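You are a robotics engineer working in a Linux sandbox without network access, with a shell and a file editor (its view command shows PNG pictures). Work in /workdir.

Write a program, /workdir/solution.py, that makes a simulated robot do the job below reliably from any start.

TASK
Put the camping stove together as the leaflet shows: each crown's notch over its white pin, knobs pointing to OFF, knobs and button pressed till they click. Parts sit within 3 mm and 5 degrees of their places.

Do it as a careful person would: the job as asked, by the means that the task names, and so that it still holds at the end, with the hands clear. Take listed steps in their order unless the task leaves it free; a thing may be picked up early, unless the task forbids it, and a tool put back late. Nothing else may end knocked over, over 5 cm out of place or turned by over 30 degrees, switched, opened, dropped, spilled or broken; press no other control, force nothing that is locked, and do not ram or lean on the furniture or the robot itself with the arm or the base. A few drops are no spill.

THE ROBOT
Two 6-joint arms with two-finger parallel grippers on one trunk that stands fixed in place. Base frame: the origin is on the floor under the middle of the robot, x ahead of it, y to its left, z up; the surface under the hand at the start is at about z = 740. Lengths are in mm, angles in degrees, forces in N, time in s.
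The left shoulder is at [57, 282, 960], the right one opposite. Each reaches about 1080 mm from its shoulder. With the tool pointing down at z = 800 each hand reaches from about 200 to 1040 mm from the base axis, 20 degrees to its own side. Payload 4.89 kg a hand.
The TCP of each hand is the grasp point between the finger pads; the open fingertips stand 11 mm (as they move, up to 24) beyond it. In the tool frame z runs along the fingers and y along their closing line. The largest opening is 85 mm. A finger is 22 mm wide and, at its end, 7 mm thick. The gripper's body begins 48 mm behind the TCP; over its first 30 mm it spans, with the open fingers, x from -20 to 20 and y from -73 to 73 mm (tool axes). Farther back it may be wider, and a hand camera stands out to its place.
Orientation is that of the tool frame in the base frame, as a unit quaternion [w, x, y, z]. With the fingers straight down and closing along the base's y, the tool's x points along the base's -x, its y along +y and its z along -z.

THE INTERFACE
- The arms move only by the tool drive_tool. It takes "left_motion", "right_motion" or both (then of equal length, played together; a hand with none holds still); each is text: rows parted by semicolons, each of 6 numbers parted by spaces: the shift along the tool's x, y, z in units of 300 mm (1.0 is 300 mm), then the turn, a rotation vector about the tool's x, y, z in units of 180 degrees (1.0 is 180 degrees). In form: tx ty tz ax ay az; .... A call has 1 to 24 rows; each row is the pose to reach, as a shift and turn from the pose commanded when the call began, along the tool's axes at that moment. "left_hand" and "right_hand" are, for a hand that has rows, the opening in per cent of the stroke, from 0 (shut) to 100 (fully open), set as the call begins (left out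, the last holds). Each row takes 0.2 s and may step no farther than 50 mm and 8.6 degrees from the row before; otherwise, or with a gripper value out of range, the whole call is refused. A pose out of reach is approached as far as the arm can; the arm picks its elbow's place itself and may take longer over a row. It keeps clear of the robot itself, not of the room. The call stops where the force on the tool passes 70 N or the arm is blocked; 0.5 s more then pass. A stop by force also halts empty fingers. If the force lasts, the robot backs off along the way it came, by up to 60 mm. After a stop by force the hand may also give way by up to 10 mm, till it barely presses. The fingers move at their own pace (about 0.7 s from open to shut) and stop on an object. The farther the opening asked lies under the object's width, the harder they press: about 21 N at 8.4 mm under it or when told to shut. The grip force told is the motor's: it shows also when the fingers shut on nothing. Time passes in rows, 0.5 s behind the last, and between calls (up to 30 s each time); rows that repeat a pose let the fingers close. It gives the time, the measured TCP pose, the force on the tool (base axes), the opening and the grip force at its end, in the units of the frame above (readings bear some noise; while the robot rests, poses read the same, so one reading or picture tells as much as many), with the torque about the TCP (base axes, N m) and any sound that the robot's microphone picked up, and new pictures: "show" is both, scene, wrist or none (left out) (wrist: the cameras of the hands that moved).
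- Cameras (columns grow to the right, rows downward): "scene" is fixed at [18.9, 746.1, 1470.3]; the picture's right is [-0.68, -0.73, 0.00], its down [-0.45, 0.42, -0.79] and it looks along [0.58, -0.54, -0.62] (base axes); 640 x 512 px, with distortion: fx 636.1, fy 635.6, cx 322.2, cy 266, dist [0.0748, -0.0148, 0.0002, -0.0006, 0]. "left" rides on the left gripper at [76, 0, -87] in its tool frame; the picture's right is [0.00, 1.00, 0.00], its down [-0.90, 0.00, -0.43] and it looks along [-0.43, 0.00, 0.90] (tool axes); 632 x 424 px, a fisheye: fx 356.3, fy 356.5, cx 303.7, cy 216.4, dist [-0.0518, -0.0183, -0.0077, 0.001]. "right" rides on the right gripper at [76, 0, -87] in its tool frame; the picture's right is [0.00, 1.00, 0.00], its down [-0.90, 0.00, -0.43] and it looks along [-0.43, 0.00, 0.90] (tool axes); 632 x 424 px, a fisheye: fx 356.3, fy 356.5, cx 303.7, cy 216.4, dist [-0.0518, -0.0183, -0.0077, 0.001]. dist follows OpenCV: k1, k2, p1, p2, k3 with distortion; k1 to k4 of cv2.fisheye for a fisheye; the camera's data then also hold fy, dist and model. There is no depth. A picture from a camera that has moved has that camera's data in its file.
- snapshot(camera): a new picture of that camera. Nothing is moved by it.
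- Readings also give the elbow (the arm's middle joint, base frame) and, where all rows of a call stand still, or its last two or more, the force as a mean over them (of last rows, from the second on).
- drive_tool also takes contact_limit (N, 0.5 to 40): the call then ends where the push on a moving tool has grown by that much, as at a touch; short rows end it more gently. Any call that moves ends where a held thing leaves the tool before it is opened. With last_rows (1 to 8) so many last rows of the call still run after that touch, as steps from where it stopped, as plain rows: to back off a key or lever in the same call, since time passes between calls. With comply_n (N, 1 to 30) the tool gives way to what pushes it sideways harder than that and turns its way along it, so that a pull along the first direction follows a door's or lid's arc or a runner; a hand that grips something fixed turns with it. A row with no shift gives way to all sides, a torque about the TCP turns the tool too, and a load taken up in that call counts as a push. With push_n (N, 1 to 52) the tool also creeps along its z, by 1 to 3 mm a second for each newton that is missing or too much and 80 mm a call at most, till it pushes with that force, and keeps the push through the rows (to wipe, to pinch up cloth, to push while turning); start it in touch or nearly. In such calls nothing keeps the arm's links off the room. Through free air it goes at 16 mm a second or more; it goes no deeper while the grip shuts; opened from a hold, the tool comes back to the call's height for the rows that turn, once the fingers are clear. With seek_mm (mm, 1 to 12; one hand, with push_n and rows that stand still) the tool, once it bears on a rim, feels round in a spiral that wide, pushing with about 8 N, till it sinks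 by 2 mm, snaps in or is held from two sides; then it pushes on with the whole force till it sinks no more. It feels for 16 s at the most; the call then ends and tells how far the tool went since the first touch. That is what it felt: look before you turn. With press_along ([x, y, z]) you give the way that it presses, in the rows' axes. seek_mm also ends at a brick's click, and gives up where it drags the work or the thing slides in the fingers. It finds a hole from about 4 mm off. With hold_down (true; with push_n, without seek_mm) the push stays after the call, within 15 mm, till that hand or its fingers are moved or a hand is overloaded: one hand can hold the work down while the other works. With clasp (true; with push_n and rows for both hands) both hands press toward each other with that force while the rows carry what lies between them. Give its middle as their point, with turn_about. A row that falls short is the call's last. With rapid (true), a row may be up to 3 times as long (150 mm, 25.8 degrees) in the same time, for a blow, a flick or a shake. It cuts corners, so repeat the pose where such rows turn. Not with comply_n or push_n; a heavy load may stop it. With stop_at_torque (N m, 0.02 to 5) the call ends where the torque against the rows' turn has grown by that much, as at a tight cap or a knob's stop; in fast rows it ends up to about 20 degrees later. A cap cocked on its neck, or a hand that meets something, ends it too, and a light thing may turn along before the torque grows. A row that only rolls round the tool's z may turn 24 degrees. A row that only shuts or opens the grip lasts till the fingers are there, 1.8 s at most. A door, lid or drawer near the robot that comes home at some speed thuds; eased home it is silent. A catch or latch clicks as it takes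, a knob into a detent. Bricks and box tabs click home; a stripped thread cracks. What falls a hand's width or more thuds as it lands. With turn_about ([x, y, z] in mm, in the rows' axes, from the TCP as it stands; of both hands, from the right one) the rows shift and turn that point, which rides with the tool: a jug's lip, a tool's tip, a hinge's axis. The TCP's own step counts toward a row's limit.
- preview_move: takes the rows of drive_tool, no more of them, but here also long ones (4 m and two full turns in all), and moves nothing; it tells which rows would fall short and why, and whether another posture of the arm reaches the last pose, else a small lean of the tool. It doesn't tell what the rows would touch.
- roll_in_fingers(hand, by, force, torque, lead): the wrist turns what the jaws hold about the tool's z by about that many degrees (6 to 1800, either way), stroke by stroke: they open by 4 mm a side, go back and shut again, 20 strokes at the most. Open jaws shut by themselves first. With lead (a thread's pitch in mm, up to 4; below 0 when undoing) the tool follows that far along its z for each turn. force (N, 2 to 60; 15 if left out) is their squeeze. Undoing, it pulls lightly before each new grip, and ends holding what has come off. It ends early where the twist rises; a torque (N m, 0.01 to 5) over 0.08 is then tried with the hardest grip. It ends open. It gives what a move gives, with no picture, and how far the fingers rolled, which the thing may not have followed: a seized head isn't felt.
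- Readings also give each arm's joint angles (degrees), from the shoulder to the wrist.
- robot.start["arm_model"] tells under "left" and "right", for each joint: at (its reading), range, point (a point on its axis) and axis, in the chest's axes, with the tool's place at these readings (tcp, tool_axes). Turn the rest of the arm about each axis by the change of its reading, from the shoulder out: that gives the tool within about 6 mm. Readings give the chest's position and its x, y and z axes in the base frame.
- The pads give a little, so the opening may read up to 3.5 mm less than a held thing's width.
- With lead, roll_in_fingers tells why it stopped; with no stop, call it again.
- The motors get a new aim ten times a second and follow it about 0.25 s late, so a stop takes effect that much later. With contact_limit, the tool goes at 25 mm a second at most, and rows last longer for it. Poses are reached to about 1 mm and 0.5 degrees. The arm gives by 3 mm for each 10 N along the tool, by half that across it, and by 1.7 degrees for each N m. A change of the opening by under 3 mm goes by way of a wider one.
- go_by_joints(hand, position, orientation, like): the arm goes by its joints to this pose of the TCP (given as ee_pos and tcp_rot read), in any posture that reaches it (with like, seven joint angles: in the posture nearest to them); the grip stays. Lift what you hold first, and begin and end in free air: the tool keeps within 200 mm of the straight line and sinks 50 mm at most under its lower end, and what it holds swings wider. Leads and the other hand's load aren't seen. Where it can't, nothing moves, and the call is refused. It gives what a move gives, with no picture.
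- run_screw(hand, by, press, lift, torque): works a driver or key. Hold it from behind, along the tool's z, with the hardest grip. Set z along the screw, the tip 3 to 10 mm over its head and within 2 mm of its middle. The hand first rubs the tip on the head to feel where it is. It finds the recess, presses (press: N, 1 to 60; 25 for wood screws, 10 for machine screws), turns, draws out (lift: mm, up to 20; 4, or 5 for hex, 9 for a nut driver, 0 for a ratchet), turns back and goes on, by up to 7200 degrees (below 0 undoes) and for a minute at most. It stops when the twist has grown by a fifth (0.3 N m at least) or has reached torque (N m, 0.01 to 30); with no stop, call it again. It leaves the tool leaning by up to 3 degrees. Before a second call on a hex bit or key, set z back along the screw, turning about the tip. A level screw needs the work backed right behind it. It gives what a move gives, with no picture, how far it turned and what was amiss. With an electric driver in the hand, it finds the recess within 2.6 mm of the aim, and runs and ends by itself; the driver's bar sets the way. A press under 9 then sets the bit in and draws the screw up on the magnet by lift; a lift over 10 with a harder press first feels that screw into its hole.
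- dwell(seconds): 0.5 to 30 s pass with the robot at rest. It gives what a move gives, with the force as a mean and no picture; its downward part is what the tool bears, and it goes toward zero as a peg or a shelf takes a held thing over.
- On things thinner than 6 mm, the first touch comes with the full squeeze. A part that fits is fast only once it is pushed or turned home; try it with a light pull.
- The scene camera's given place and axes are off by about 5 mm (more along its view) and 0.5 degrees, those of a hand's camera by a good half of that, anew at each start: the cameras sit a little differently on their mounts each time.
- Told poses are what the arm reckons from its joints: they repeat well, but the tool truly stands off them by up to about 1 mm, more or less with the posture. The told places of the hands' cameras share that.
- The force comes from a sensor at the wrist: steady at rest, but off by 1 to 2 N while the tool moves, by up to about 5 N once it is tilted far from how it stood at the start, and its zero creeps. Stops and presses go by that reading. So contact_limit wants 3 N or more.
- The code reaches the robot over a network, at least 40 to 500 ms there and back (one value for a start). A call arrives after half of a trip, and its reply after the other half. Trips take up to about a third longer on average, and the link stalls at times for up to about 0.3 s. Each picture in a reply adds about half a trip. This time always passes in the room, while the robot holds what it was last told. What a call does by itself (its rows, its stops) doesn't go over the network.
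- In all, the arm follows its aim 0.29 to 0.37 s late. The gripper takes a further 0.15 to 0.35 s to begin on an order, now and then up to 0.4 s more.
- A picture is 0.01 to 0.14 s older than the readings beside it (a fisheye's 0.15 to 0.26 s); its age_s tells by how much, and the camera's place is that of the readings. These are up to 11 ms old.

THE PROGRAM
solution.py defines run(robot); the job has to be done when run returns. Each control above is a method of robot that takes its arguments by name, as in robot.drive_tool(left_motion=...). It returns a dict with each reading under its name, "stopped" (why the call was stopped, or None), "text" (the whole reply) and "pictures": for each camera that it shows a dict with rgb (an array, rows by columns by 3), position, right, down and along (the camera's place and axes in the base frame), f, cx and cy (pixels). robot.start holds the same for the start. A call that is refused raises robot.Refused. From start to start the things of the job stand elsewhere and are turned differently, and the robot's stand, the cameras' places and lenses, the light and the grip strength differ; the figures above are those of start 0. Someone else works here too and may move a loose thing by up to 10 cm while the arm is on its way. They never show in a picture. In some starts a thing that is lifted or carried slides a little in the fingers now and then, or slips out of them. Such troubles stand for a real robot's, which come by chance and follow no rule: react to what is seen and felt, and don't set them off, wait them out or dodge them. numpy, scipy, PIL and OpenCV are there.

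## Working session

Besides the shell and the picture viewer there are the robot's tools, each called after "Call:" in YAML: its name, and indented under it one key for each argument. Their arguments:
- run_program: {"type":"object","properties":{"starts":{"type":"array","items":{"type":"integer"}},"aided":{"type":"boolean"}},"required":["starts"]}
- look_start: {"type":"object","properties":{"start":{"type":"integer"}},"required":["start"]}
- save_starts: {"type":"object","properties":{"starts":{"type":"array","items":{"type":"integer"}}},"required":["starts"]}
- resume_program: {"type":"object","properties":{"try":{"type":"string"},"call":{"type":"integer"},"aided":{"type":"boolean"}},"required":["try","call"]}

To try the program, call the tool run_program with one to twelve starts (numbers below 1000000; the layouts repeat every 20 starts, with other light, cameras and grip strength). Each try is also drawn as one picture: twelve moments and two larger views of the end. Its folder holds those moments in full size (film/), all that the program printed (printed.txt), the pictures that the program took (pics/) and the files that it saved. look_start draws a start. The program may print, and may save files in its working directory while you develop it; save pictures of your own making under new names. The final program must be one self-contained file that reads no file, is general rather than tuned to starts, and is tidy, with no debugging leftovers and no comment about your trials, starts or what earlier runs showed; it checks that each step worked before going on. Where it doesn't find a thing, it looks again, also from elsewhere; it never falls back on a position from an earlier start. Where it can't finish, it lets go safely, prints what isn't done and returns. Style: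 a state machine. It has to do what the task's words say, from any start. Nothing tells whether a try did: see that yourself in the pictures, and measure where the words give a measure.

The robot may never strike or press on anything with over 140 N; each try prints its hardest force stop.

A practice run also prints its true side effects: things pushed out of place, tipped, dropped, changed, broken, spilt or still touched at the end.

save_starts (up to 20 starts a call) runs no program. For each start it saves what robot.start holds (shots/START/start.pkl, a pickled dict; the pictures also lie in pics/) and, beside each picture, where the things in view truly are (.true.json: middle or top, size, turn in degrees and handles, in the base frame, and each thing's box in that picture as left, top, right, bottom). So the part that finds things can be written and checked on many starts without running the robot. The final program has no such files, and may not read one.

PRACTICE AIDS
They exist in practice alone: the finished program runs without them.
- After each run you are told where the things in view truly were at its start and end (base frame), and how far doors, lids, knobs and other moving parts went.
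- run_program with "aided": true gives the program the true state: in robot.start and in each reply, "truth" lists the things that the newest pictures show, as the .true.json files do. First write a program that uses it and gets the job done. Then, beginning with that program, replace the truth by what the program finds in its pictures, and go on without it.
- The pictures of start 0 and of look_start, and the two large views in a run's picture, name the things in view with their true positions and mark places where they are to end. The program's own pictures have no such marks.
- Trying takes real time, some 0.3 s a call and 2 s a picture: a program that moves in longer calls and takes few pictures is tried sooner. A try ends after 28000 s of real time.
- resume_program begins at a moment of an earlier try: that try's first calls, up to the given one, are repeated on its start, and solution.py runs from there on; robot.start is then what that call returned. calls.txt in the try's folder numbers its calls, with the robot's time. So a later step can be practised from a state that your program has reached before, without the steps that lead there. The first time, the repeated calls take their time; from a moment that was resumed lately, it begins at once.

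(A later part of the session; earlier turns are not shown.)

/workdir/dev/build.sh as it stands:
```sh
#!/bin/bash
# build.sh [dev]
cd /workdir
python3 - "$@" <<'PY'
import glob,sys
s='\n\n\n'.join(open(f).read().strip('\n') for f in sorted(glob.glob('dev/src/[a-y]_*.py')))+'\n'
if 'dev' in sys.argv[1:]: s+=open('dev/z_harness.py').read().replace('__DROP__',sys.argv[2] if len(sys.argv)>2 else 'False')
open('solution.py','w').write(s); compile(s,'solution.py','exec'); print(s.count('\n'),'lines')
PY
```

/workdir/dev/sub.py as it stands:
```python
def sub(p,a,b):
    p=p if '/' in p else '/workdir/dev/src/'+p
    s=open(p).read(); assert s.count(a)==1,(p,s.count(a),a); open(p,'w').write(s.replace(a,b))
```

```bash
cd /workdir/dev/src; cat h_job.py
```

```text
# --------------------------------------------------------------------------
# The job
# --------------------------------------------------------------------------

LOOKOUTS = ((420, 130), (720, 130), (720, 450), (420, 450))     # x, and y towards the arm's own side
LOOKOUT_Z = 1080.0
LOOKOUT_YAWS = (0, 70, -70)
PARKING = (400, 540)
ENTRY = 26.0                # height over its seat at which a part is lined up
TOUCH = 5.0
PRESS_FORCE = 14.0
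STIFFNESS = 2.4             # of the arm, in N per mm
MOST_TRIES = 8


class State(Enum):
    SURVEY = auto()
    CALIBRATE = auto()
    CHOOSE = auto()
    SEARCH = auto()
    APPROACH = auto()
    GRASP = auto()
    CARRY = auto()
    ALIGN = auto()
    SEAT = auto()
    PRESS = auto()
    SET_DOWN = auto()
    RELEASE = auto()
    CHECK = auto()
    PUSH = auto()
    REVIEW = auto()
    FINISH = auto()
    END = auto()


class Job:
    """The state machine: each state is the method of its name, and returns the next state."""

    def __init__(self, robot):
        self.robot, self.world = robot, World()
        self.part = self.plan = None
        self.arms = [Arm(robot, side, self.hear) for side in ("left", "right")]
        self.views = [arm.view for arm in self.arms]
        self.rounds = self.reviews = 0
        self.hold = None            # the held part's pose in the tool frame
        self.goal = None            # where it is being put
        self.shunned = set()        # (arm, grip) pairs that failed on this part
        self.misses = 0             # times that the held part didn't go in
        self.pushes = 0             # times that it was pushed after letting go
        self.free_force = None      # the force reading just before a touch

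    def run(self):
        state = State.SURVEY
        while state is not State.END:
            try:
                state = getattr(self, state.name.lower())()
            except self.robot.Refused as refusal:
                print(f"A move was refused: {refusal}")
                state = State.END if state is State.FINISH else State.FINISH
        undone = [part.name for part in self.world.parts if not part.done]
        print(f"Not done: {', '.join(undone)}." if undone else "The stove is put together.")

    # -- Moving and looking ------------------------------------------------

    @property
    def arm(self):
        return self.plan.arm

    def hear(self, sound):
        if self.part is not None and sound in ("snap", "click", "pop"):
            self.part.clicked = sound != "pop"

    def park(self, arm):
        place = tool_pose((PARKING[0], arm.outward * PARKING[1], LOOKOUT_Z))
        if gap_between(arm.tool, place) > 20:
            arm.move(*plan_route(self.world, arm, place, round(arm.opening)), rest=1)

    def travel(self, arm, goal, opening=STROKE):
        """Takes an empty hand to a pose, the other one out of its way, and takes a picture."""
        self.park(self.arms[arm is self.arms[0]])
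        route = plan_route(self.world, arm, goal, opening)
        return arm.move(*route, opening=opening, rest=3, look=True)

    def look_round(self):
        """Pictures of the whole table, each round from other sides than the last."""
        yaw, views = LOOKOUT_YAWS[self.rounds % len(LOOKOUT_YAWS)], []
        self.rounds += 1
        for arm, (x, y) in itertools.product(self.arms, LOOKOUTS):
            lookout = tool_pose((x, arm.outward * y, LOOKOUT_Z), arm.outward * yaw)
            if self.travel(arm, self.world.vantage(arm, lookout)):
                views.append(arm.view)
        return views

    def look_over(self, arm, point, height, rolls, standoff=0.0):
        """Pictures from over a point or from a little short of it, the hand turned by each of the rolls."""
        views = []
        for roll in rolls:
            lookout = tool_pose((*point[:2], height))
            lookout = tool_pose(lookout[:3, 3], arm.posture(lookout).heading + roll) @ pose_at((standoff, 0, 0))
            if self.travel(arm, self.world.vantage(arm, lookout)):
                views.append(arm.view)
        return views

    def nearest_arm(self, pose):
        return min(self.arms, key=lambda arm: np.linalg.norm(arm.shoulder - pose[:3, 3]))

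    def held(self):
        return [] if self.hold is None else [(self.part.kind.model, self.arm.tool @ self.hold)]

    def holding(self):
        width = self.plan.grip.width
        return self.arm.opening > max(width / 2, width - 8)

    def stove_in(self, view, others=()):
        """The stove's pose as this view shows it; None if it isn't where it was."""
        others = [*others, *self.world.loose(self.part)]
        found = fit([view], self.world.assembly(), self.world.stove, others,
                    leeway((1.5, 1.5, 0.7, 0.1, 0.1, 0.3)), 3.0)
        return found.pose if found.support > 0.3 and found.count > 30 else None

    def anchored(self, views, others=()):
        """The views, their places corrected by how they show the stove."""
        for view in views:
            stove = self.stove_in(view, others)
            if stove is not None:
                view.tool = self.world.stove @ inverse(stove) @ view.tool
        return views

    def inspect(self, part, views):
        """Measures the pose of a part that should be about where it was put. Tells whether it was seen."""
        prior = leeway((3, 3, 2, 3, 3, 5 if part.kind.period else 0.01))
        found = fit_part(views, part.kind, part.pose, self.world.scene(part), prior, 3.0)
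        if found.quality > CONVINCING:
            part.pose = found.pose
        return found.quality > CONVINCING

    def refind_stove(self, arm):
        """Looks for the stove from above, also with a part in the hand. Tells whether it was found."""
        for roll in (0, 60, -60):
            lookout = tool_pose((*self.world.stove[:2, 3], LOOKOUT_Z))
            lookout = self.world.vantage(arm, tool_pose(lookout[:3, 3], arm.posture(lookout).heading + roll))
            if arm.move(*plan_route(self.world, arm, lookout, round(arm.opening)), rest=3, look=True):
                stove = find_stove([arm.view], self.world.assembly(), self.held())
                if stove is not None:
                    self.world.move_stove(stove)
                    return True
        return False

    def lose_part(self):
        """Notes that the part fell from the hand."""
        self.part.pose, self.hold = self.arm.tool @ self.hold, None
        self.arm.move(raised(self.arm.tool, 30), rest=3)
        return State.SEARCH

    def ease_off(self):
        """Takes the push off the tool."""
        push = self.arm.force[2] - self.free_force[2]
        self.arm.move(raised(self.arm.tool, max(0, push - 1) / STIFFNESS), rest=1)

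    def height_left(self):
        return (self.arm.tool @ self.hold)[2, 3] - self.goal[2, 3]

    # -- States ------------------------------------------------------------

    def survey(self):
        """Finds the stove, and the leaflet that stands near it."""
        self.views += self.look_round()
        if self.rounds == 1:
            for arm in self.arms:
                balance_colours(arm.camera, [view for view in self.views if view.camera is arm.camera])
        self.world.stove = find_stove(self.views)
        if self.world.stove is not None:
            self.world.leaflet = find_leaflet(self.views, self.world.stove)
        if self.world.leaflet is None and self.rounds < len(LOOKOUT_YAWS):
            return State.SURVEY
        return State.FINISH if self.world.stove is None else State.CALIBRATE

    def calibrate(self):
        """Calibrates the cameras on the stove, then finds the parts."""
        middle = apply(self.world.stove, (-30, 0, 0))
        for arm in reversed(self.arms):
            self.views += self.look_over(arm, middle, CARRY_Z, (-90, 0, 90))
        self.world.stove = calibrate(self.views, self.world.stove)
        self.world.find(self.views, self.world.parts)
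        self.world.pair_twins()
        self.world.map_room(self.views)
        self.views.clear()
        return State.CHOOSE

    def choose(self):
        """Takes up the leaflet's next step, and plans how to hold and where to take its part."""
        due = next((part for part in self.world.parts if not part.done), None)
        if due is None:
            return State.REVIEW
        part = self.world.topmost(due)
        part.done = False
        if part is not self.part:
            self.part, self.shunned = part, set()
        part.tries += 1
        if part.tries > MOST_TRIES:
            return State.FINISH
        if part.pose is None:
            return State.SEARCH
        self.plan = plan_part(self.world, self.arms, part, part is due, self.shunned)
        return State.SEARCH if self.plan is None else State.APPROACH

    def search(self):
        """Looks for the part near where it was last seen, then all over the table."""
        part, last_seen = self.part, self.part.pose
        if last_seen is not None:
            views = self.look_over(self.nearest_arm(last_seen), last_seen[:3, 3], LOOKOUT_Z - 80,
                                   (-110, 0, 110), 70)
            self.world.find(views, [part], around(last_seen, 320))
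        for _ in LOOKOUT_YAWS:
            if part.pose is None:
                self.world.find(self.look_round(), [other for other in self.world.parts if not other.done])
                self.world.pair_twins()
        self.shunned.clear()
        return State.FINISH if part.pose is None else State.CHOOSE

    def approach(self):
        """Brings the hand over the part, and makes sure of where the part is."""
        part, grip = self.part, self.plan.grip
        above = raised(levelled(part.pose) @ grip.tool, APPROACH)
        if not self.travel(self.arm, above, grip.opening) or gap_between(self.arm.tool, above) > 5:
            self.shunned.add((self.arm, grip))
            return State.CHOOSE
        found = examine([self.arm.view], part.kind, part.pose, self.world.scene(part))
        if found.quality < CONVINCING:
            return State.SEARCH
        turned = wrapped(yaw_of(found.pose) - yaw_of(part.pose), part.kind.period or 360)
        moved = gap_between(found.pose, part.pose)
        part.pose = found.pose @ pose_at(yaw=yaw_of(part.pose) + turned - yaw_of(found.pose))
        return State.GRASP if moved < 8 and abs(turned) < 15 else State.CHOOSE

    def grasp(self):
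        """Comes down gently, shuts the fingers and checks the width between them."""
        arm, part, grip = self.arm, self.part, self.plan.grip
        at_grip = levelled(part.pose) @ grip.tool
        arm.move(raised(at_grip, APPROACH - 15))
        arm.move(at_grip, shift=4, rest=2, contact_limit=TOUCH)
        if arm.tool[2, 3] < at_grip[2, 3] + 3:
            arm.move(opening=0, rest=4)
            if abs(arm.opening - grip.width) < 2.5:
                self.hold, self.misses, self.pushes = inverse(grip.tool), 0, 0
                return State.CARRY
            arm.move(opening=grip.opening, rest=4)
        arm.move(raised(at_grip, APPROACH))
        return State.SEARCH

    def carry(self):
        """Lifts the part and takes it over its goal."""
        arm, plan = self.arm, self.plan
        self.goal = self.world.stove @ plan.goal if plan.seating else plan.goal
        above = raised(self.goal @ inverse(self.hold), APPROACH)
        if arm.tool[2, 3] < (self.part.pose @ plan.grip.tool)[2, 3] + 10:
            arm.move(raised(arm.tool, APPROACH), shift=15)
        if self.holding() and not arm.stopped:
            load = (self.part.kind.model, self.hold)
            route = plan_route(self.world, arm, above, plan.grip.width, load, [self.part])
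            arm.move(*route, shift=30, rest=3, look=plan.seating)
        if arm.stopped:
            arm.move(rest=4, look=True)
        if not self.holding():
            return self.lose_part()
        if gap_between(arm.tool, above) > 5:
            self.misses += 1
            return State.CARRY if self.misses < 3 else State.FINISH
        return State.ALIGN if plan.seating else State.SET_DOWN

    def align(self):
        """Lines the part up over its seat, by how one picture shows both."""
        arm, part, grip = self.arm, self.part, self.plan.grip
        for _ in range(5):
            found = find_hold(arm.view, part.kind, grip, self.hold, self.world.scene(part))
            if found.quality < PLAUSIBLE:
                return self.put_back()
            self.hold = inverse(arm.tool) @ found.pose
            slid = step_between(np.eye(4), self.hold @ grip.tool)
            if np.linalg.norm(slid[:3]) > 11 or np.linalg.norm(slid[3:]) > 14:
                return self.put_back()
            stove = self.stove_in(arm.view, self.held())
            if stove is None:
                self.misses += 1
                return State.CARRY if self.misses < 4 and self.refind_stove(arm) else self.put_back()
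            self.goal = stove @ self.plan.goal
            if not part.kind.period and self.height_left() < ENTRY + 5:
                self.goal = self.goal @ pose_at(yaw=yaw_of(found.pose) - yaw_of(self.goal))
            step = step_between(found.pose, raised(self.goal, ENTRY))
            if np.linalg.norm(step[:2]) < 1.5 and abs(step[2]) < 5 and np.linalg.norm(step[3:]) < 2.5:
                break
            arm.move(raised(self.goal @ inverse(self.hold), ENTRY), shift=12, rest=3, look=True)
            if not self.holding() or arm.stopped:
                arm.move(rest=4, look=True)
                if not self.holding():
                    return self.lose_part()
        return State.SEAT

    def put_back(self):
        """Changes the plan so that the part goes back to where it lay, to be gripped anew."""
        self.plan = Plan(self.arm, self.plan.grip, levelled(self.part.pose), False, 0.0)
        self.misses = 0
        return State.CARRY

    def seat(self):
        """Lowers the part till it bears, and checks that it has come all the way down."""
        arm, seated = self.arm, self.goal @ inverse(self.hold)
        arm.move(raised(seated, ENTRY - 3), rest=2)
        self.free_force = arm.force
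        arm.move(raised(seated, -4), shift=2, contact_limit=TOUCH)
        arm.move(rest=2)
        if not self.holding():
            return self.lose_part()
        if self.part.kind.clicks:
            return State.PRESS
        return State.RELEASE if self.height_left() < 2.5 else self.try_again()

    def try_again(self):
        """After a part has come down on a rim."""
        self.misses += 1
        if self.misses > 2 and self.height_left() < 5:
            return State.RELEASE
        self.arm.move(raised(self.goal @ inverse(self.hold), ENTRY + 10), shift=8, rest=3, look=True)
        return State.ALIGN if self.misses < 4 else self.put_back()

    def press_down(self):
        """Goes down in small steps till the part has clicked and bears, or the push is as hard as need be."""
        for _ in range(14):
            push = self.arm.force[2] - self.free_force[2]
            if push > (TOUCH if self.part.clicked else PRESS_FORCE) or not self.arm.move(
                    raised(self.arm.tool, -2), shift=1, rest=3):
                break

    def press(self):
        """Presses the held knob or button onto its stem, feeling for the hole if it stands on top."""
        self.press_down()
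        if not self.part.clicked and self.height_left() > 5 and self.misses and self.holding():
            self.ease_off()
            self.arm.move(rest=2, push_n=PRESS_FORCE - 2, seek_mm=4, press_along=list(-self.arm.tool[2, :3]))
        if not self.holding():
            return self.lose_part()
        if self.part.clicked or self.height_left() < 5:
            return State.RELEASE
        self.ease_off()
        return self.try_again()

    def set_down(self):
        """Puts the part on the table."""
        self.free_force = self.arm.force
        self.arm.move(raised(self.goal @ inverse(self.hold), -8), shift=3, contact_limit=TOUCH)
        self.arm.move(rest=2)
        return State.RELEASE

    def release(self):
        """Lets go, and rises clear of the part."""
        self.ease_off()
        held, self.hold = self.arm.tool @ self.hold, None
        self.part.pose = self.goal if self.plan.seating else pose_at((*held[:2, 3], self.goal[2, 3]), yaw_of(held))
        self.arm.move(opening=round(self.plan.grip.width + RELEASE_GAP), rest=4)
        self.arm.move(raised(self.arm.tool, APPROACH), shift=15, rest=3, look=True)
        return State.CHECK

    def check(self):
        """Looks at how the part has come to rest; in doubt, also from two other sides."""
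        part, world, expected = self.part, self.world, self.part.pose
        solid = [(part.kind.model, expected)]
        views = self.anchored([self.arm.view], solid) if self.plan.seating else [self.arm.view]
        if not self.inspect(part, views) or (self.plan.seating and not world.in_place(part)):
            more = self.look_over(self.arm, expected[:3, 3], expected[2, 3] + 130, (-70, 70))
            part.pose = expected
            if not self.inspect(part, views + self.anchored(more, solid)):
                return State.SEARCH
        if part.kind.clicks and not part.clicked:
            return State.PUSH if self.pushes < 2 and world.in_place(part, 3.0, 6.0, 8.0) else State.CHOOSE
        part.done = world.in_place(part, 2.8, 4.3)
        return State.CHOOSE

    def push(self):
        """Presses a knob or button that sits on its stem home with the shut fingers."""
        arm, part = self.arm, self.part
        self.pushes += 1
        facing = (self.goal @ self.plan.grip.tool)[:3, :3]
        top = pose_at(apply(part.pose, part.kind.model.high[2] * UP), rotation=facing)
        on_top = top @ pose_at(-fingertip(0) * UP)
        if self.travel(arm, raised(on_top, APPROACH), 0):
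            arm.move(raised(on_top, 12), shift=10, rest=2)
            self.free_force = arm.force
            arm.move(raised(on_top, -8), shift=2, contact_limit=TOUCH)
            self.press_down()
            arm.move(raised(on_top, APPROACH), shift=15)
            arm.move(opening=STROKE / 2, rest=4, look=True)
        part.pose = self.goal
        return State.CHECK

    def review(self):
        """A last look at the whole stove; a part that is no longer in its place is done again."""
        world, views = self.world, []
        self.reviews += 1
        for y, roll in ((-SIDE_Y, -40), (SIDE_Y, 40)):
            point = apply(world.stove, (-20, y, 0))
            views += self.anchored(self.look_over(self.nearest_arm(pose_at(point)), point, CARRY_Z, (roll, -roll)))
        for part in world.parts:
            last = part.pose
            if self.inspect(part, best_views(views, last, [])):
                part.done = world.in_place(part, 3.5, 6.0)
            part.pose = last if part.done else part.pose
        return State.FINISH if self.reviews > 2 or all(part.done for part in world.parts) else State.CHOOSE

    def finish(self):
        """Puts down what is still held, and takes the hands away."""
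        if self.hold is not None:
            self.arm.move(raised(self.arm.tool, TABLE_Z - self.arm.tool[2, 3]), shift=5, contact_limit=TOUCH)
            self.arm.move(opening=round(self.plan.grip.width + RELEASE_GAP), rest=4)
            self.arm.move(raised(self.arm.tool, APPROACH), shift=15)
            self.hold = None
        for arm in self.arms:
            self.park(arm)
        return State.END


def run(robot):
    Job(robot).run()
```

```bash
cd /workdir/dev; cat z_harness.py; cat dc.py u8.py u10.py
```

```text
# ---- development harness ----
import pickle, time, traceback
_LOG=open('log.txt','w'); _SHOTS=[]; _CTX={'state':'','truth':{}, 'n':0,'job':None}
np.set_printoptions(precision=1,suppress=True,linewidth=220)
def log(*a): print(*a,file=_LOG,flush=True)
_NAMES={'drip dish':'drip dish','pan support':'pan support','large burner crown':'large crown','small burner crown':'small crown','large burner cover':'large cover','small burner cover':'small cover','stove knob':'knob','igniter button':'igniter button','camping stove':'stove'}
def _tr(name,pose,period=360):
    ts=[t for t in _CTX['last'] if _NAMES.get(t['name'])==name]
    if not ts or pose is None: return '-'
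    t=min(ts,key=lambda t:np.linalg.norm(np.array(t['centre'][:2])-pose[:2,3]))
    if name=='stove': q=pose_at((*t['centre'][:2],802),t['yaw']+90)@pose_at((-10,0,0))
    else: q=pose_at((*t['centre'][:2],t['foot_top_z'][0]),t['yaw']+90)
    return 'err%s yaw %.1f tilt %.1f/%s'%(pose[:3,3]-q[:3,3],wrapped(yaw_of(pose)-yaw_of(q),period) if period else 0,tilt_of(pose),t['tilt'])
def _f(f): return 'sup %.2f q %.2f n %d'%(f.support,f.quality,f.count)
class _Spy:
    def __init__(s,r): s.r=r; s.start=r.start; s.Refused=r.Refused; _CTX['last']=r.start.get('truth') or []; s.keep(r.start)
    def keep(s,rep):
        for side,p in (rep.get('pictures') or {}).items():
            if side=='scene': continue
            j=_CTX['job']
            _SHOTS.append(dict(call=_CTX['n'],side=side,state=_CTX['state'],tcp=np.array(rep[side+'_ee_pos']),quat=np.array(rep[side+'_tcp_rot']),opening=rep[side+'_opening'],truth=rep.get('truth'),
                **{k:p[k] for k in('f','fy','cx','cy','dist')}))
            _CTX['last']=rep.get('truth') or []
            if _CTX['state']!='search': _CTX['all']={}
            _CTX.setdefault('all',{}).update({(t['name'],round(t['centre'][0]/10),round(t['centre'][1]/10)):t for t in _CTX['last']})
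    def drive_tool(s,**k):
        rep=s.r.drive_tool(**k); _CTX['n']+=1; s.keep(rep)
        side='left' if 'left_motion' in k else 'right'
        extra=[l[:110] for l in rep['text'].split('\n') if not l.startswith(('left','right','chest','clock'))]
        log('   #%d t%.0f'%(_CTX['n'],rep['clock']),side[0],'rows',k[side+'_motion'].count(';')+1,{a:b for a,b in k.items() if 'motion' not in a} or '',np.array(rep[side+'_ee_pos']),'F',np.array(rep.get(side+'_mean force') or rep[side+'_ft_force']),'op',rep[side+'_opening'],extra or '')
        return rep
_examine,_find_hold,_calibrate=examine,find_hold,calibrate
def examine(views,kind,pose,others):
    f=_examine(views,kind,pose,others)
    if len(views)==1 or f.quality>.22: log('      examine',kind.name,f.pose[:3,3],_f(f),_tr(kind.name,f.pose,kind.period) if len(views)==1 else '')
    return f
def find_hold(view,kind,grip,hold,others):
    f=_find_hold(view,kind,grip,hold,others); log('      hold',_f(f),'slid',step_between(np.eye(4),inverse(view.tool)@f.pose@grip.tool),_tr(kind.name,f.pose,kind.period)); return f
def calibrate(views,stove):
    s=_calibrate(views,stove); log('      stove',s[:3,3],'%.2f'%yaw_of(s),_tr('stove',s),*[np.round(step_between(NOMINAL_MOUNT,a.camera.mount)*[1,1,1,10,10,10],1) for a in _CTX['job'].arms]); return s
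_fit=fit
def fit(views,model,pose,others,prior,doubt):
    f=_fit(views,model,pose,others,prior,doubt); _CTX['fit']=f; return f
class _Job(Job):
    def stove_in(s,view,others=()):
        r=Job.stove_in(s,view,others); f=_CTX['fit']
        if _CTX['state']!='review': log('      stove_in',_f(f),step_between(s.world.stove,f.pose),_tr('stove',f.pose))
        return r
    def try_again(s): log('      MISS left %.1f'%s.height_left(),s.arm.force-s.free_force); return Job.try_again(s)
    def ease_off(s): log('      left %.1f'%s.height_left(),s.arm.force-s.free_force); return Job.ease_off(s)
    def put_back(s): log('      PUT BACK'); return Job.put_back(s)
    def lose_part(s): log('      LOST'); return Job.lose_part(s)
    def inspect(s,part,views):
        r=Job.inspect(s,part,views); f=_CTX['fit']; log('      inspect',part.name,len(views),_f(f),step_between(part.seat(s.world.stove),f.pose),_tr(part.kind.name,f.pose,part.kind.period)); return r
_STATES=[]
_DROP=__DROP__
if _DROP:
    _dropped=set(); _move=Arm.move
    def _dmove(a,*goals,**k):
        j=_CTX['job']
        if j and _CTX['state']=='carry' and k.get('shift')==30 and j.part.name not in _dropped and (_DROP is True or j.part.name in _DROP):
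            _dropped.add(j.part.name); rng=np.random.default_rng(int(a.tool[0,3]*10))
            poses=a.path(a.tool,goals,30); i=int(len(poses)*rng.uniform(0.3,0.9)); i=min(i,len(poses)-1)
            if i: _move(a,*poses[:i])
            _move(a,*poses[i:i+3],opening=j.plan.grip.width+8); log('      DROPPED at',apply(inverse(j.world.stove),(a.tool@j.hold)[:3,3]))
            _move(a,opening=0,rest=4); return False
        return _move(a,*goals,**k)
    Arm.move=_dmove; MOST_TRIES=4; LOOKOUT_YAWS=LOOKOUT_YAWS[:1]
    _finish,_search=Job.finish,Job.search
    def _dfinish(s):
        if s.part is not None and not s.part.done and s.hold is None:
            log('      SKIPPED'); s.world.parts.remove(s.part); s.part=None; return State.CHOOSE
        return _finish(s)
    def _dsearch(s):
        r=_search(s)
        for t in _CTX['all'].values():
            if _NAMES.get(t['name'])==s.part.kind.name: log('      LIES',apply(inverse(s.world.stove),t['centre']),'tilt',t['tilt'])
        return r
    Job.finish,Job.search=_dfinish,_dsearch
def _wrap(name):
    m=getattr(Job,name)
    def w(s):
        _CTX['state']=name; t=time.process_time()
        log(name.upper(),s.part.name if s.part else '')
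        _STATES.append((_CTX['n'],name,copy.deepcopy(dict(stove=s.world.stove,leaflet=s.world.leaflet,parts=[(p.pose,p.done) for p in s.world.parts],part=s.part and s.part.name,hold=s.hold,goal=s.goal,
            cams=[(a.camera.mount,a.camera.wood) for a in s.arms],plan=s.part and s.plan and (s.plan.arm.side,s.part.kind.grips.index(s.plan.grip) if s.plan.grip in s.part.kind.grips else None,s.plan.goal,s.plan.seating)))))
        r=m(s)
        if name=='choose' and r is State.APPROACH: log('      plan',s.plan.arm.side,'pitch',s.plan.grip.pitch,'w',s.plan.grip.width,'seating',s.plan.seating,'cost %.1f'%s.plan.cost,s.part.pose[:3,3])
        if time.process_time()-t>3: log('      cpu %.0f'%(time.process_time()-t))
        _CTX.setdefault('seq',[]).append(name)
        return r
    setattr(_Job,name,w)
for _s in State:
    if _s is not State.END: _wrap(_s.name.lower())
def run(robot):
    j=_Job(_Spy(robot)); _CTX['job']=j
    try: j.run()
    except Exception: log(traceback.format_exc()); print(traceback.format_exc()[-400:])
    finally: pickle.dump((_SHOTS,_STATES),open('meta.pkl','wb'))
    q=_CTX['seq']; print('calls',_CTX['n'],{k:q.count(k) for k in('search','approach','grasp','align','set_down')})
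from lib import *
def cases(only=None):
    for n,c in enumerate(pickle.load(open('/workdir/dev/drops.pkl','rb'))):
        if only and not any(o==str(n) or o in c['kind'] for o in only.split(',')): continue
        V=[View(p,Camera(m,w),tool,p['opening']) for p,m,w,tool in c['views']]
        scene=[(STOVE,c['stove']),(LEAFLET,c['leaflet']),(TABLE,TABLE_POSE)]+[(KIND[a].model,P) for a,P in c['others']]
        yield n,c,KIND[c['kind']],V,scene
from dr import *
# general search on the induced drops; the scene holds the other level parts from the truth
cache={}; ims=[]
only=sys.argv[2].split(',') if len(sys.argv)>2 else None
for d,part,at,res,t,stove,idx in drops(sys.argv[1]):
    k=PKIND[part]
    if t is None or (only and not any(o in k.name+d[-2:] for o in only)): continue
    if d not in cache: cache={d:loadrun(d)[0]}
    V=[cache[d][i] for i in idx]; st=V[0].st
    T=truths(V); scene=[(STOVE,stove),(LEAFLET,st['leaflet']),(TABLE,TABLE_POSE)]
    scene+=[(KIND[NAMES[u['name']]].model,true_pose(u)) for u in T if u['name'] in NAMES and u['tilt']<5 and np.linalg.norm(np.subtract(u['centre'],t['centre']))>3]
    t0=time.time(); F=find_fallen(V,k,scene,around(pose_at(apply(stove,at)),300)); F.sort(key=lambda f:-f.quality)
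    if not F: print(d[-2:],k.name,'NONE'); continue
    f=F[0]; e=apply(f.pose,k.model.middle)-t['centre']; bad=np.linalg.norm(e)>4 and t['tilt'] in(0,180) or np.linalg.norm(e)>12 or abs(tilt_of(f.pose)-t['tilt'])>7
    rival=[g for g in F if g.pose[:3,2]@f.pose[:3,2]<.9]
    print(d[-2:],k.name,'t%d: %.0f e%.1f q%.2f rival %s %.0fs'%(t['tilt'],tilt_of(f.pose),np.linalg.norm(e),f.quality,'%.2f/t%.0f'%(rival[0].quality,tilt_of(rival[0].pose)) if rival else '-',time.time()-t0),'BAD' if bad else '',flush=True)
    for v in V:
        for c in('rgb','log','slopes','likeness'): v.__dict__.pop(c,None)
from dc import *
ims=[]
for n,c,k,V,scene in cases(sys.argv[1] if len(sys.argv)>1 else None):
    E=[Evidence(v,k.model.shapes[0].material,scene) for v in V]; C=np.array(c['t']['centre'],float)
    cl=clumps(E,k,around(pose_at(c['at']),300),5); ds=[np.linalg.norm(x-C) for x in cl]
    if ds and min(ds[:2])<8+k.radius/3: continue
    seen=[bool(v.holds(v.project(C),8) and cast([v.hand],v.eye[:3,3],unit(C-v.eye[:3,3])[None])[1][0]<0) for v in V]
    print(n,c['run'],k.name,'off %.0f'%np.linalg.norm((C-c['at'])[:2]),np.array(seen)*1,np.round(ds))
```

```bash
cd /workdir; ls runs | tail -30; d=$(ls -d runs/011* | head -1); ls $d; ls $d/* | head -20; cat dev/sm.py; cat dev/lib.py; cat dev/dr.py dev/u9.py dev/sub.py dev/pl.sh
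```

```text
008_start36
008_start37
008_start38
008_start39
009_start20
009_start3
010_start21
010_start22
010_start24
010_start25
010_start26
010_start28
011_start11
011_start12
011_start19
011_start2
011_start24
011_start4
011_start5
011_start9
012_start10
012_start6
012_start7
012_start8
013_start13
013_start14
013_start15
013_start16
013_start17
013_start18
calls.txt
film
film.png
log.txt
meta.pkl
pics
printed.txt
solution.py
runs/011_start11/calls.txt
runs/011_start11/film.png
runs/011_start11/log.txt
runs/011_start11/meta.pkl
runs/011_start11/printed.txt
runs/011_start11/solution.py

runs/011_start11/film:
00_0s.png
01_22s.png
02_58s.png
03_105s.png
04_138s.png
05_166s.png
06_210s.png
07_252s.png
08_320s.png
09_379s.png
10_474s.png
11_554s.png
import sys,glob,re
AB=dict(CHOOSE='',APPROACH='a',GRASP='g',CARRY='c',ALIGN='l',SEAT='s',PRESS='p',RELEASE='r',CHECK='k',SEARCH='?',SET_DOWN='d',REVIEW='R',FINISH='F',SURVEY='S',CALIBRATE='C',PUSH='P')
for pat in sys.argv[1:]:
  for d in sorted(glob.glob('/workdir/runs/'+pat)):
    seq={}; cur=None; order=[]
    for l in open(d+'/log.txt'):
        if l[0].isupper() and l.split()[0].isupper():
            st=l.split()[0]; name=l[len(st):].strip()
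            if st=='CHOOSE': continue
            cur=name; seq.setdefault(cur,''); seq[cur]+=AB.get(st,'<'+st+'>')
        elif 'MISS' in l: seq[cur]+='(M%s)'%l.split()[2]
        elif 'PUT BACK' in l: seq[cur]+='(B)'
        elif 'LOST' in l: seq[cur]+='(LOST)'
        elif 'Traceback' in l: seq[cur]+='(CRASH)'
        elif l.startswith('   #') and 'stopped' in l and 'as much as was asked' not in l: seq[cur]+='(STOP%s)'%l.split()[0]
        elif l.startswith('   #') and 'heard' in l and 'snap' not in l: seq[cur]+='(%s)'%re.search(r"heard: [^']*",l).group(0)
    print(d.split('/')[-1],'; '.join('%s: %s'%(k,v) for k,v in seq.items() if v.rstrip('RF') not in('agclsrk','agclsprk','SC')))
import glob,pickle,json,sys,time
for _f in sorted(glob.glob('/workdir/dev/src/[a-y]_*.py')):
    exec(compile(open(_f).read(),_f,'exec'),globals())
np.set_printoptions(precision=2,suppress=True,linewidth=200)
def qpose(p,q): return pose_at(p,rotation=Rotation.from_quat([q[1],q[2],q[3],q[0]]).as_matrix())
def tile(ims,cols,out,maxw=1900):
    h=max(i.shape[0] for i in ims);w=max(i.shape[1] for i in ims)
    ims=[cv2.copyMakeBorder(np.ascontiguousarray(i),0,h-i.shape[0],0,w-i.shape[1],0) for i in ims]
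    while len(ims)%cols: ims.append(ims[0]*0)
    m=np.vstack([np.hstack(ims[i:i+cols]) for i in range(0,len(ims),cols)])
    if m.shape[1]>maxw: m=cv2.resize(m,None,fx=maxw/m.shape[1],fy=maxw/m.shape[1],interpolation=cv2.INTER_AREA)
    cv2.imwrite(out,m)
def draw(view,items,sc=2,crop=None,text='',size=None):
    """items: (model,pose,others)"""
    im=cv2.resize(np.clip(view.rgb[...,::-1]*(150/np.percentile(view.rgb,80)),0,255).astype(np.uint8),None,fx=sc,fy=sc,interpolation=cv2.INTER_CUBIC)
    px=[]
    for model,pose,others in items:
        o=Outline(view,model,pose,([] if model is view.hand[0] else [view.hand])+others)
        if not len(o): continue
        off,st=o.measure(1.5); px.append(o.pixels)
        for u,a,b in zip((o.pixels+.5)*sc-.5,off,st):
            cv2.circle(im,tuple(np.round(u).astype(int)),1,(0,255,0) if b>.05 and abs(a)<1 else (255,0,255),-1)
    if crop is not None and px:
        p=px[0]; lo=np.maximum(p.min(0)-crop,0).astype(int)*sc; hi=(p.max(0)+crop).astype(int)*sc
        im=im[lo[1]:hi[1],lo[0]:hi[0]]
    im=np.ascontiguousarray(im[::-1,::-1])
    if size: k=size/max(im.shape[:2]); im=cv2.resize(im,None,fx=k,fy=k,interpolation=cv2.INTER_AREA)
    cv2.putText(im,text,(3,13),0,.45,(0,255,255),1)
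    return im
def rundir(start):
    return sorted(glob.glob(f'/workdir/runs/*_start{start}'))[-1]
def load(start,d=None):
    S=pickle.load(open((d or rundir(start))+'/shots.pkl','rb'))
    cams={'left':Camera(),'right':Camera()}
    V=[]
    for p in S:
        v=View(p,cams[p['side']],qpose(p['tcp'],p['quat']),p['opening']); v.p=p; V.append(v)
    return V,cams
def sdir(start): return f'/workdir/runs/{"007" if start<30 else "008"}_start{start}'
def truths(V):
    seen={}
    for v in V:
        for t in v.p['truth'] or []: seen[(t['name'],round(t['centre'][0]/30),round(t['centre'][1]/30))]=t
    out=[]
    for t in seen.values():
        if not any(o['name']==t['name'] and np.linalg.norm(np.subtract(o['centre'],t['centre']))<5 for o in out): out.append(t)
    return out
def raw(v): return np.ascontiguousarray(v.p['rgb'][::-1,::-1,::-1])
NAMES={'drip dish':'drip dish','pan support':'pan support','large burner crown':'large crown','small burner crown':'small crown','large burner cover':'large cover','small burner cover':'small cover','stove knob':'knob','igniter button':'igniter button'}
def true_pose(t):
    if t['name']=='camping stove': return pose_at((*t['centre'][:2],802),t['yaw']+90)@pose_at((-10,0,0))
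    if t['name']=='stove leaflet': return pose_at((*t['centre'][:2],740),t['yaw']+90)@pose_at((-96.5,0,0))
    return pose_at((*t['centre'][:2],t['foot_top_z'][0]),t['yaw']+90)
def err(P,Q,period=360):
    d=step_between(Q,P); return '(%.1f %.1f %.1f y%.0f)'%(*d[:3],wrapped(yaw_of(P)-yaw_of(Q),period) if period else 0)

def loadrun(d):
    """views of a harness run, with the cameras as calibrated"""
    shots,states=pickle.load(open(d+'/meta.pkl','rb'))
    cams={k:Camera(m,w) for k,(m,w) in zip(('left','right'),states[-1][2]['cams'])}
    V=[]
    files={k:sorted(glob.glob(d+'/pics/*_%s.png'%k),key=lambda f:int(f.split('/')[-1].split('_')[0])) for k in cams}
    for p in shots:
        p['file']=files[p['side']].pop(0); p['rgb']=cv2.imread(p['file'])[...,::-1]
        v=View(p,cams[p['side']],qpose(p['tcp'],p['quat']),p['opening']); v.p=p; V.append(v)
        v.st=[s for s in states if s[0]<p['call'] or s is states[0]][-1][2]
    return V,cams,states
KIND={k.name:k for _,k,_ in LEAFLET_STEPS}; PKIND={n:k for n,k,_ in LEAFLET_STEPS}
def tposes(v,name): return [true_pose(t) for t in v.p['truth'] if NAMES.get(t['name'],t['name'])==name]
def tscene(v,skip=None):
    out=[]
    for t in v.p['truth']:
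        n=NAMES.get(t['name'],t['name']); P=true_pose(t)
        m=STOVE if n=='camping stove' else KIND[n].model if n in KIND else None
        if m is not None and not (skip is not None and m is skip[0] and np.allclose(P,skip[1])): out.append((m,P))
    return out+[(TABLE,TABLE_POSE)]
from lib import *
# landing of each induced drop
def drops(pat):
  for d in sorted(glob.glob('/workdir/runs/'+pat)):
    shots,states=pickle.load(open(d+'/meta.pkl','rb')); L=open(d+'/log.txt').read().split('\n'); call=0; part=None; ev=[]
    for i,l in enumerate(L):
        if l.startswith('   #'): call=int(l.split()[0][1:])
        if l.startswith('CARRY'): part=l[6:]
        if 'DROPPED' in l: ev.append([part,call,np.array(l.split('[')[1].strip(']').split(),float),'ok'])
        if 'SKIPPED' in l and ev: ev[-1][3]='SKIP'
    for part,call,at,res in ev:
        stove=[s for s in states if s[0]<=call][-1][2]['stove']; k=PKIND[part]
        S=[(i,s) for i,s in enumerate(shots) if s['call']>call and s['state']=='search'][:3]
        T=[t for _,s in S for t in s['truth'] if NAMES.get(t['name'])==k.name]
        t=min(T,key=lambda t:np.linalg.norm(apply(inverse(stove),t['centre'])[:2]-at[:2])) if T else None
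        yield d,part,at,res,t,stove,[i for i,_ in S]
if __name__=='__main__':
    np.set_printoptions(precision=0)
    R={}
    for d,part,at,res,t,stove,idx in drops(sys.argv[1]):
        R.setdefault(PKIND[part].name,[]).append('%s %s>%s t%s %s'%(d[-2:],at.round().astype(int),apply(inverse(stove),t['centre']).round().astype(int) if t else None,t and t['tilt'],res))
    for k,v in R.items(): print(k+':',' | '.join(re.sub(r'\[ +','[',re.sub(' +',' ',x)) for x in v))
from dr import *
import pickle
# collect the drop cases into one file, and report on the clump stage
cases=[]; cache={}
for d,part,at,res,t,stove,idx in drops('013*'):
    k=PKIND[part]
    if t is None: continue
    if d not in cache: cache={d:loadrun(d)[0]}
    V=[cache[d][i] for i in idx]; st=V[0].st; T=truths(V)
    others=[(NAMES[u['name']],true_pose(u)) for u in T if u['name'] in NAMES and u['tilt']<5 and np.linalg.norm(np.subtract(u['centre'],t['centre']))>3]
    cases.append(dict(run=d[-2:],kind=k.name,t=t,at=apply(stove,at),stove=stove,leaflet=st['leaflet'],others=others,views=[(v.p,v.camera.mount,v.camera.wood,v.tool) for v in V]))
pickle.dump(cases,open('drops.pkl','wb'))
def sub(p,a,b):
    p=p if '/' in p else '/workdir/dev/src/'+p
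    s=open(p).read(); assert s.count(a)==1,(p,s.count(a),a); open(p,'w').write(s.replace(a,b))
#!/bin/bash
# pl.sh run "part name" [calls]  : the log lines of one part
awk -v n="$2" '/^[A-Z_]+ /{s=$1; p=(substr($0,length($1)+2)==n); if(p&&s!="CHOOSE")printf "%s\n",s; next} p' /workdir/runs/$1/log.txt | { if [ -z "$3" ]; then grep -v '^   #'; else cat; fi; } | sed -e 's/stopped in row \([0-9]*\).*as was asked.*/touch@\1/' -e 's/  */ /g' -e 's/\.[0-9]\{6,\}//g' | awk '/^[A-Z_]+$/{pre=pre $0 " "; next}{print pre $0; pre=""}END{print pre}' | cut -c1-190
```

```bash
cd /workdir/dev; mv src/d_tumbled.py ./d_tumbled.py; python3 - <<'E'
from sub import sub
sub('h_job.py','''            except self.robot.Refused as refusal:
                print(f"A move was refused: {refusal}")
''','''            except Exception as trouble:
                print(f"Can't go on in {state.name}: {trouble!r}")
''')
E
cd ..; bash dev/build.sh; mv dev/d_tumbled.py dev/src/; cp solution.py dev/baseline_solution.py; tail -5 solution.py
```

```text
1710 lines
        return State.END


def run(robot):
    Job(robot).run()
```

Call:
run_program:
  starts: [40,41,43,46]

```text
start 40: the program ran to its end; ended at 685 s after 203 calls; force stops 0; side effects: none; picture: runs/014_start40/film.png
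truly, at the start (base frame, mm): camping stove middle [739.0, 20.0, 782.0], turned -88.0 degrees; drip dish middle [857.0, 503.0, 748.0], turned 2.0 degrees; pan support middle [616.0, 473.0, 765.0], turned -140.0 degrees; large burner crown middle [530.0, 286.0, 750.0], turned -164.0 degrees; large burner cover middle [654.0, -258.0, 747.0], turned 127.0 degrees; drip dish middle [780.0, -361.0, 748.0], turned 73.0 degrees; pan support middle [488.0, -258.0, 765.0], turned -152.0 degrees; small burner crown middle [496.0, 96.0, 750.0], turned -16.0 degrees; small burner cover middle [911.0, 371.0, 747.0], turned -160.0 degrees; stove knob middle [712.0, 263.0, 753.0], turned -35.0 degrees; stove knob middle [498.0, 16.0, 753.0], turned -109.0 degrees; igniter button middle [841.0, -211.0, 749.0], turned 127.0 degrees; sprouting dome middle [618.0, 610.0, 758.0], turned 90.0 degrees; sprouting dome middle [693.0, 610.0, 758.0], turned 90.0 degrees
truly, at the end (base frame, mm): camping stove middle [739.0, 20.0, 782.0], turned -88.0 degrees; drip dish middle [762.0, 116.0, 810.0], turned -27.0 degrees; pan support middle [762.0, 116.0, 827.0], turned -178.0 degrees; large burner crown middle [762.0, 117.0, 817.0], turned -89.0 degrees; large burner cover middle [762.0, 116.0, 829.0], turned 159.0 degrees; drip dish middle [767.0, -74.0, 810.0], turned 90.0 degrees; pan support middle [767.0, -75.0, 827.0], turned -88.0 degrees; small burner crown middle [767.0, -75.0, 817.0], turned -89.0 degrees; small burner cover middle [767.0, -75.0, 829.0], turned 171.0 degrees; stove knob middle [642.0, 113.0, 817.0], turned -88.0 degrees; stove knob middle [647.0, -77.0, 817.0], turned -88.0 degrees; igniter button middle [644.0, 18.0, 813.0], turned 102.0 degrees; sprouting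 dome middle [693.0, 610.0, 758.0], turned 90.0 degrees
The stove is put together.

start 41: the program ran to its end; ended at 650 s after 202 calls; force stops 0; side effects: none; picture: runs/014_start41/film.png
truly, at the start (base frame, mm): camping stove middle [737.0, 15.0, 782.0], turned -91.0 degrees; drip dish middle [662.0, 303.0, 748.0], turned -87.0 degrees; pan support middle [682.0, 459.0, 765.0], turned -74.0 degrees; large burner crown middle [506.0, 168.0, 750.0], turned -118.0 degrees; large burner cover middle [860.0, -268.0, 747.0], turned -1.0 degrees; drip dish middle [841.0, -390.0, 748.0], turned -69.0 degrees; pan support middle [492.0, -288.0, 765.0], turned -12.0 degrees; small burner crown middle [467.0, -56.0, 750.0], turned 169.0 degrees; small burner cover middle [939.0, 330.0, 747.0], turned -122.0 degrees; stove knob middle [559.0, -41.0, 753.0], turned 133.0 degrees; stove knob middle [773.0, -278.0, 753.0], turned 25.0 degrees; igniter button middle [638.0, -437.0, 749.0], turned -156.0 degrees
truly, at the end (base frame, mm): camping stove middle [737.0, 15.0, 782.0], turned -91.0 degrees; drip dish middle [763.0, 109.0, 810.0], turned -103.0 degrees; pan support middle [764.0, 109.0, 827.0], turned -91.0 degrees; large burner crown middle [764.0, 110.0, 817.0], turned -91.0 degrees; large burner cover middle [764.0, 110.0, 829.0], turned 28.0 degrees; drip dish middle [760.0, -80.0, 810.0], turned -56.0 degrees; pan support middle [761.0, -80.0, 827.0], turned -1.0 degrees; small burner crown middle [760.0, -80.0, 817.0], turned -89.0 degrees; small burner cover middle [760.0, -79.0, 829.0], turned -138.0 degrees; stove knob middle [640.0, -78.0, 817.0], turned -93.0 degrees; stove knob middle [644.0, 112.0, 817.0],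 turned -91.0 degrees; igniter button middle [642.0, 17.0, 813.0], turned -97.0 degrees; sprouting dome middle [618.0, 610.0, 758.0], turned 90.0 degrees; sprouting dome middle [618.0, 685.0, 758.0], turned 90.0 degrees; sprouting dome middle [693.0, 610.0, 758.0], turned 90.0 degrees
The stove is put together.

start 43: the program ran to its end; ended at 825 s after 254 calls; force stops 0; side effects: none; picture: runs/014_start43/film.png
truly, at the start (base frame, mm): camping stove middle [595.0, -20.0, 782.0], turned -90.0 degrees; drip dish middle [806.0, 409.0, 748.0], turned 86.0 degrees; pan support middle [605.0, 421.0, 765.0], turned -178.0 degrees; large burner crown middle [404.0, 181.0, 750.0], turned -56.0 degrees; large burner cover middle [629.0, -261.0, 747.0], turned 88.0 degrees; drip dish middle [879.0, -421.0, 748.0], turned 75.0 degrees; pan support middle [611.0, -427.0, 765.0], turned 146.0 degrees; small burner crown middle [371.0, -152.0, 750.0], turned 115.0 degrees; small burner cover middle [498.0, 257.0, 747.0], turned 90.0 degrees; stove knob middle [704.0, 213.0, 753.0], turned -116.0 degrees; stove knob middle [888.0, -255.0, 753.0], turned 108.0 degrees; igniter button middle [833.0, -212.0, 749.0], turned 117.0 degrees; stove leaflet middle [860.0, 72.0, 873.0], turned -90.0 degrees
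truly, at the end (base frame, mm): camping stove middle [595.0, -20.0, 782.0], turned -90.0 degrees; drip dish middle [621.0, 75.0, 810.0], turned 56.0 degrees; pan support middle [621.0, 74.0, 827.0], turned 90.0 degrees; large burner crown middle [620.0, 74.0, 817.0], turned -90.0 degrees; large burner cover middle [620.0, 75.0, 829.0], turned 117.0 degrees; drip dish middle [619.0, -115.0, 810.0], turned 104.0 degrees; pan support middle [620.0, -116.0, 827.0], turned 179.0 degrees; small burner crown middle [620.0, -115.0, 817.0], turned -91.0 degrees; small burner cover middle [619.0, -116.0, 829.0], turned 59.0 degrees; stove knob middle [708.0, 213.0, 753.0], turned -118.0 degrees; stove knob middle [501.0, 75.0, 817.0], turned -91.0 degrees; sprouting dome middle [518.0, 560.0, 758.0], turned 90.0 degrees; sprouting dome middle [518.0, 635.0, 758.0], turned 90.0 degrees; sprouting dome middle [593.0, 560.0, 758.0], turned 90.0 degrees; sprouting dome middle [593.0, 635.0, 758.0], turned 90.0 degrees; lamp post middle [708.0, 595.0, 831.0], turned -90.0 degrees
Not done: right knob, igniter button.

start 46: the program ran to its end; ended at 598 s after 191 calls; force stops 0; side effects: none; picture: runs/014_start46/film.png
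truly, at the start (base frame, mm): camping stove middle [606.0, 179.0, 782.0], turned 167.0 degrees; drip dish middle [744.0, 469.0, 748.0], turned 89.0 degrees; pan support middle [584.0, 573.0, 765.0], turned 118.0 degrees; large burner crown middle [537.0, 427.0, 750.0], turned 66.0 degrees; large burner cover middle [677.0, -163.0, 747.0], turned 16.0 degrees; drip dish middle [922.0, -161.0, 748.0], turned 171.0 degrees; pan support middle [557.0, -307.0, 765.0], turned -11.0 degrees; small burner crown middle [470.0, -100.0, 750.0], turned 69.0 degrees; small burner cover middle [631.0, 427.0, 747.0], turned -163.0 degrees; stove knob middle [798.0, 636.0, 753.0], turned 50.0 degrees; stove knob middle [786.0, -118.0, 753.0], turned -64.0 degrees; igniter button middle [794.0, -285.0, 749.0], turned -167.0 degrees
truly, at the end (base frame, mm): camping stove middle [606.0, 179.0, 782.0], turned 167.0 degrees; drip dish middle [508.0, 175.0, 810.0], turned 61.0 degrees; pan support middle [508.0, 176.0, 827.0], turned 77.0 degrees; large burner crown middle [694.0, 135.0, 817.0], turned 168.0 degrees; large burner cover middle [694.0, 135.0, 829.0], turned 34.0 degrees; drip dish middle [694.0, 134.0, 810.0], turned -157.0 degrees; pan support middle [694.0, 134.0, 827.0], turned -12.0 degrees; small burner crown middle [508.0, 176.0, 817.0], turned 167.0 degrees; small burner cover middle [507.0, 175.0, 829.0], turned 169.0 degrees; stove knob middle [534.0, 293.0, 817.0], turned 167.0 degrees; stove knob middle [720.0, 251.0, 817.0], turned 167.0 degrees; igniter button middle [627.0, 272.0, 813.0], turned -123.0 degrees; sprouting dome middle [568.0, 710.0, 758.0], turned 90.0 degrees; sprouting dome middle [643.0, 710.0, 758.0], turned 90.0 degrees; sprouting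 dome middle [568.0, 785.0, 758.0], turned 90.0 degrees
The stove is put together.
```

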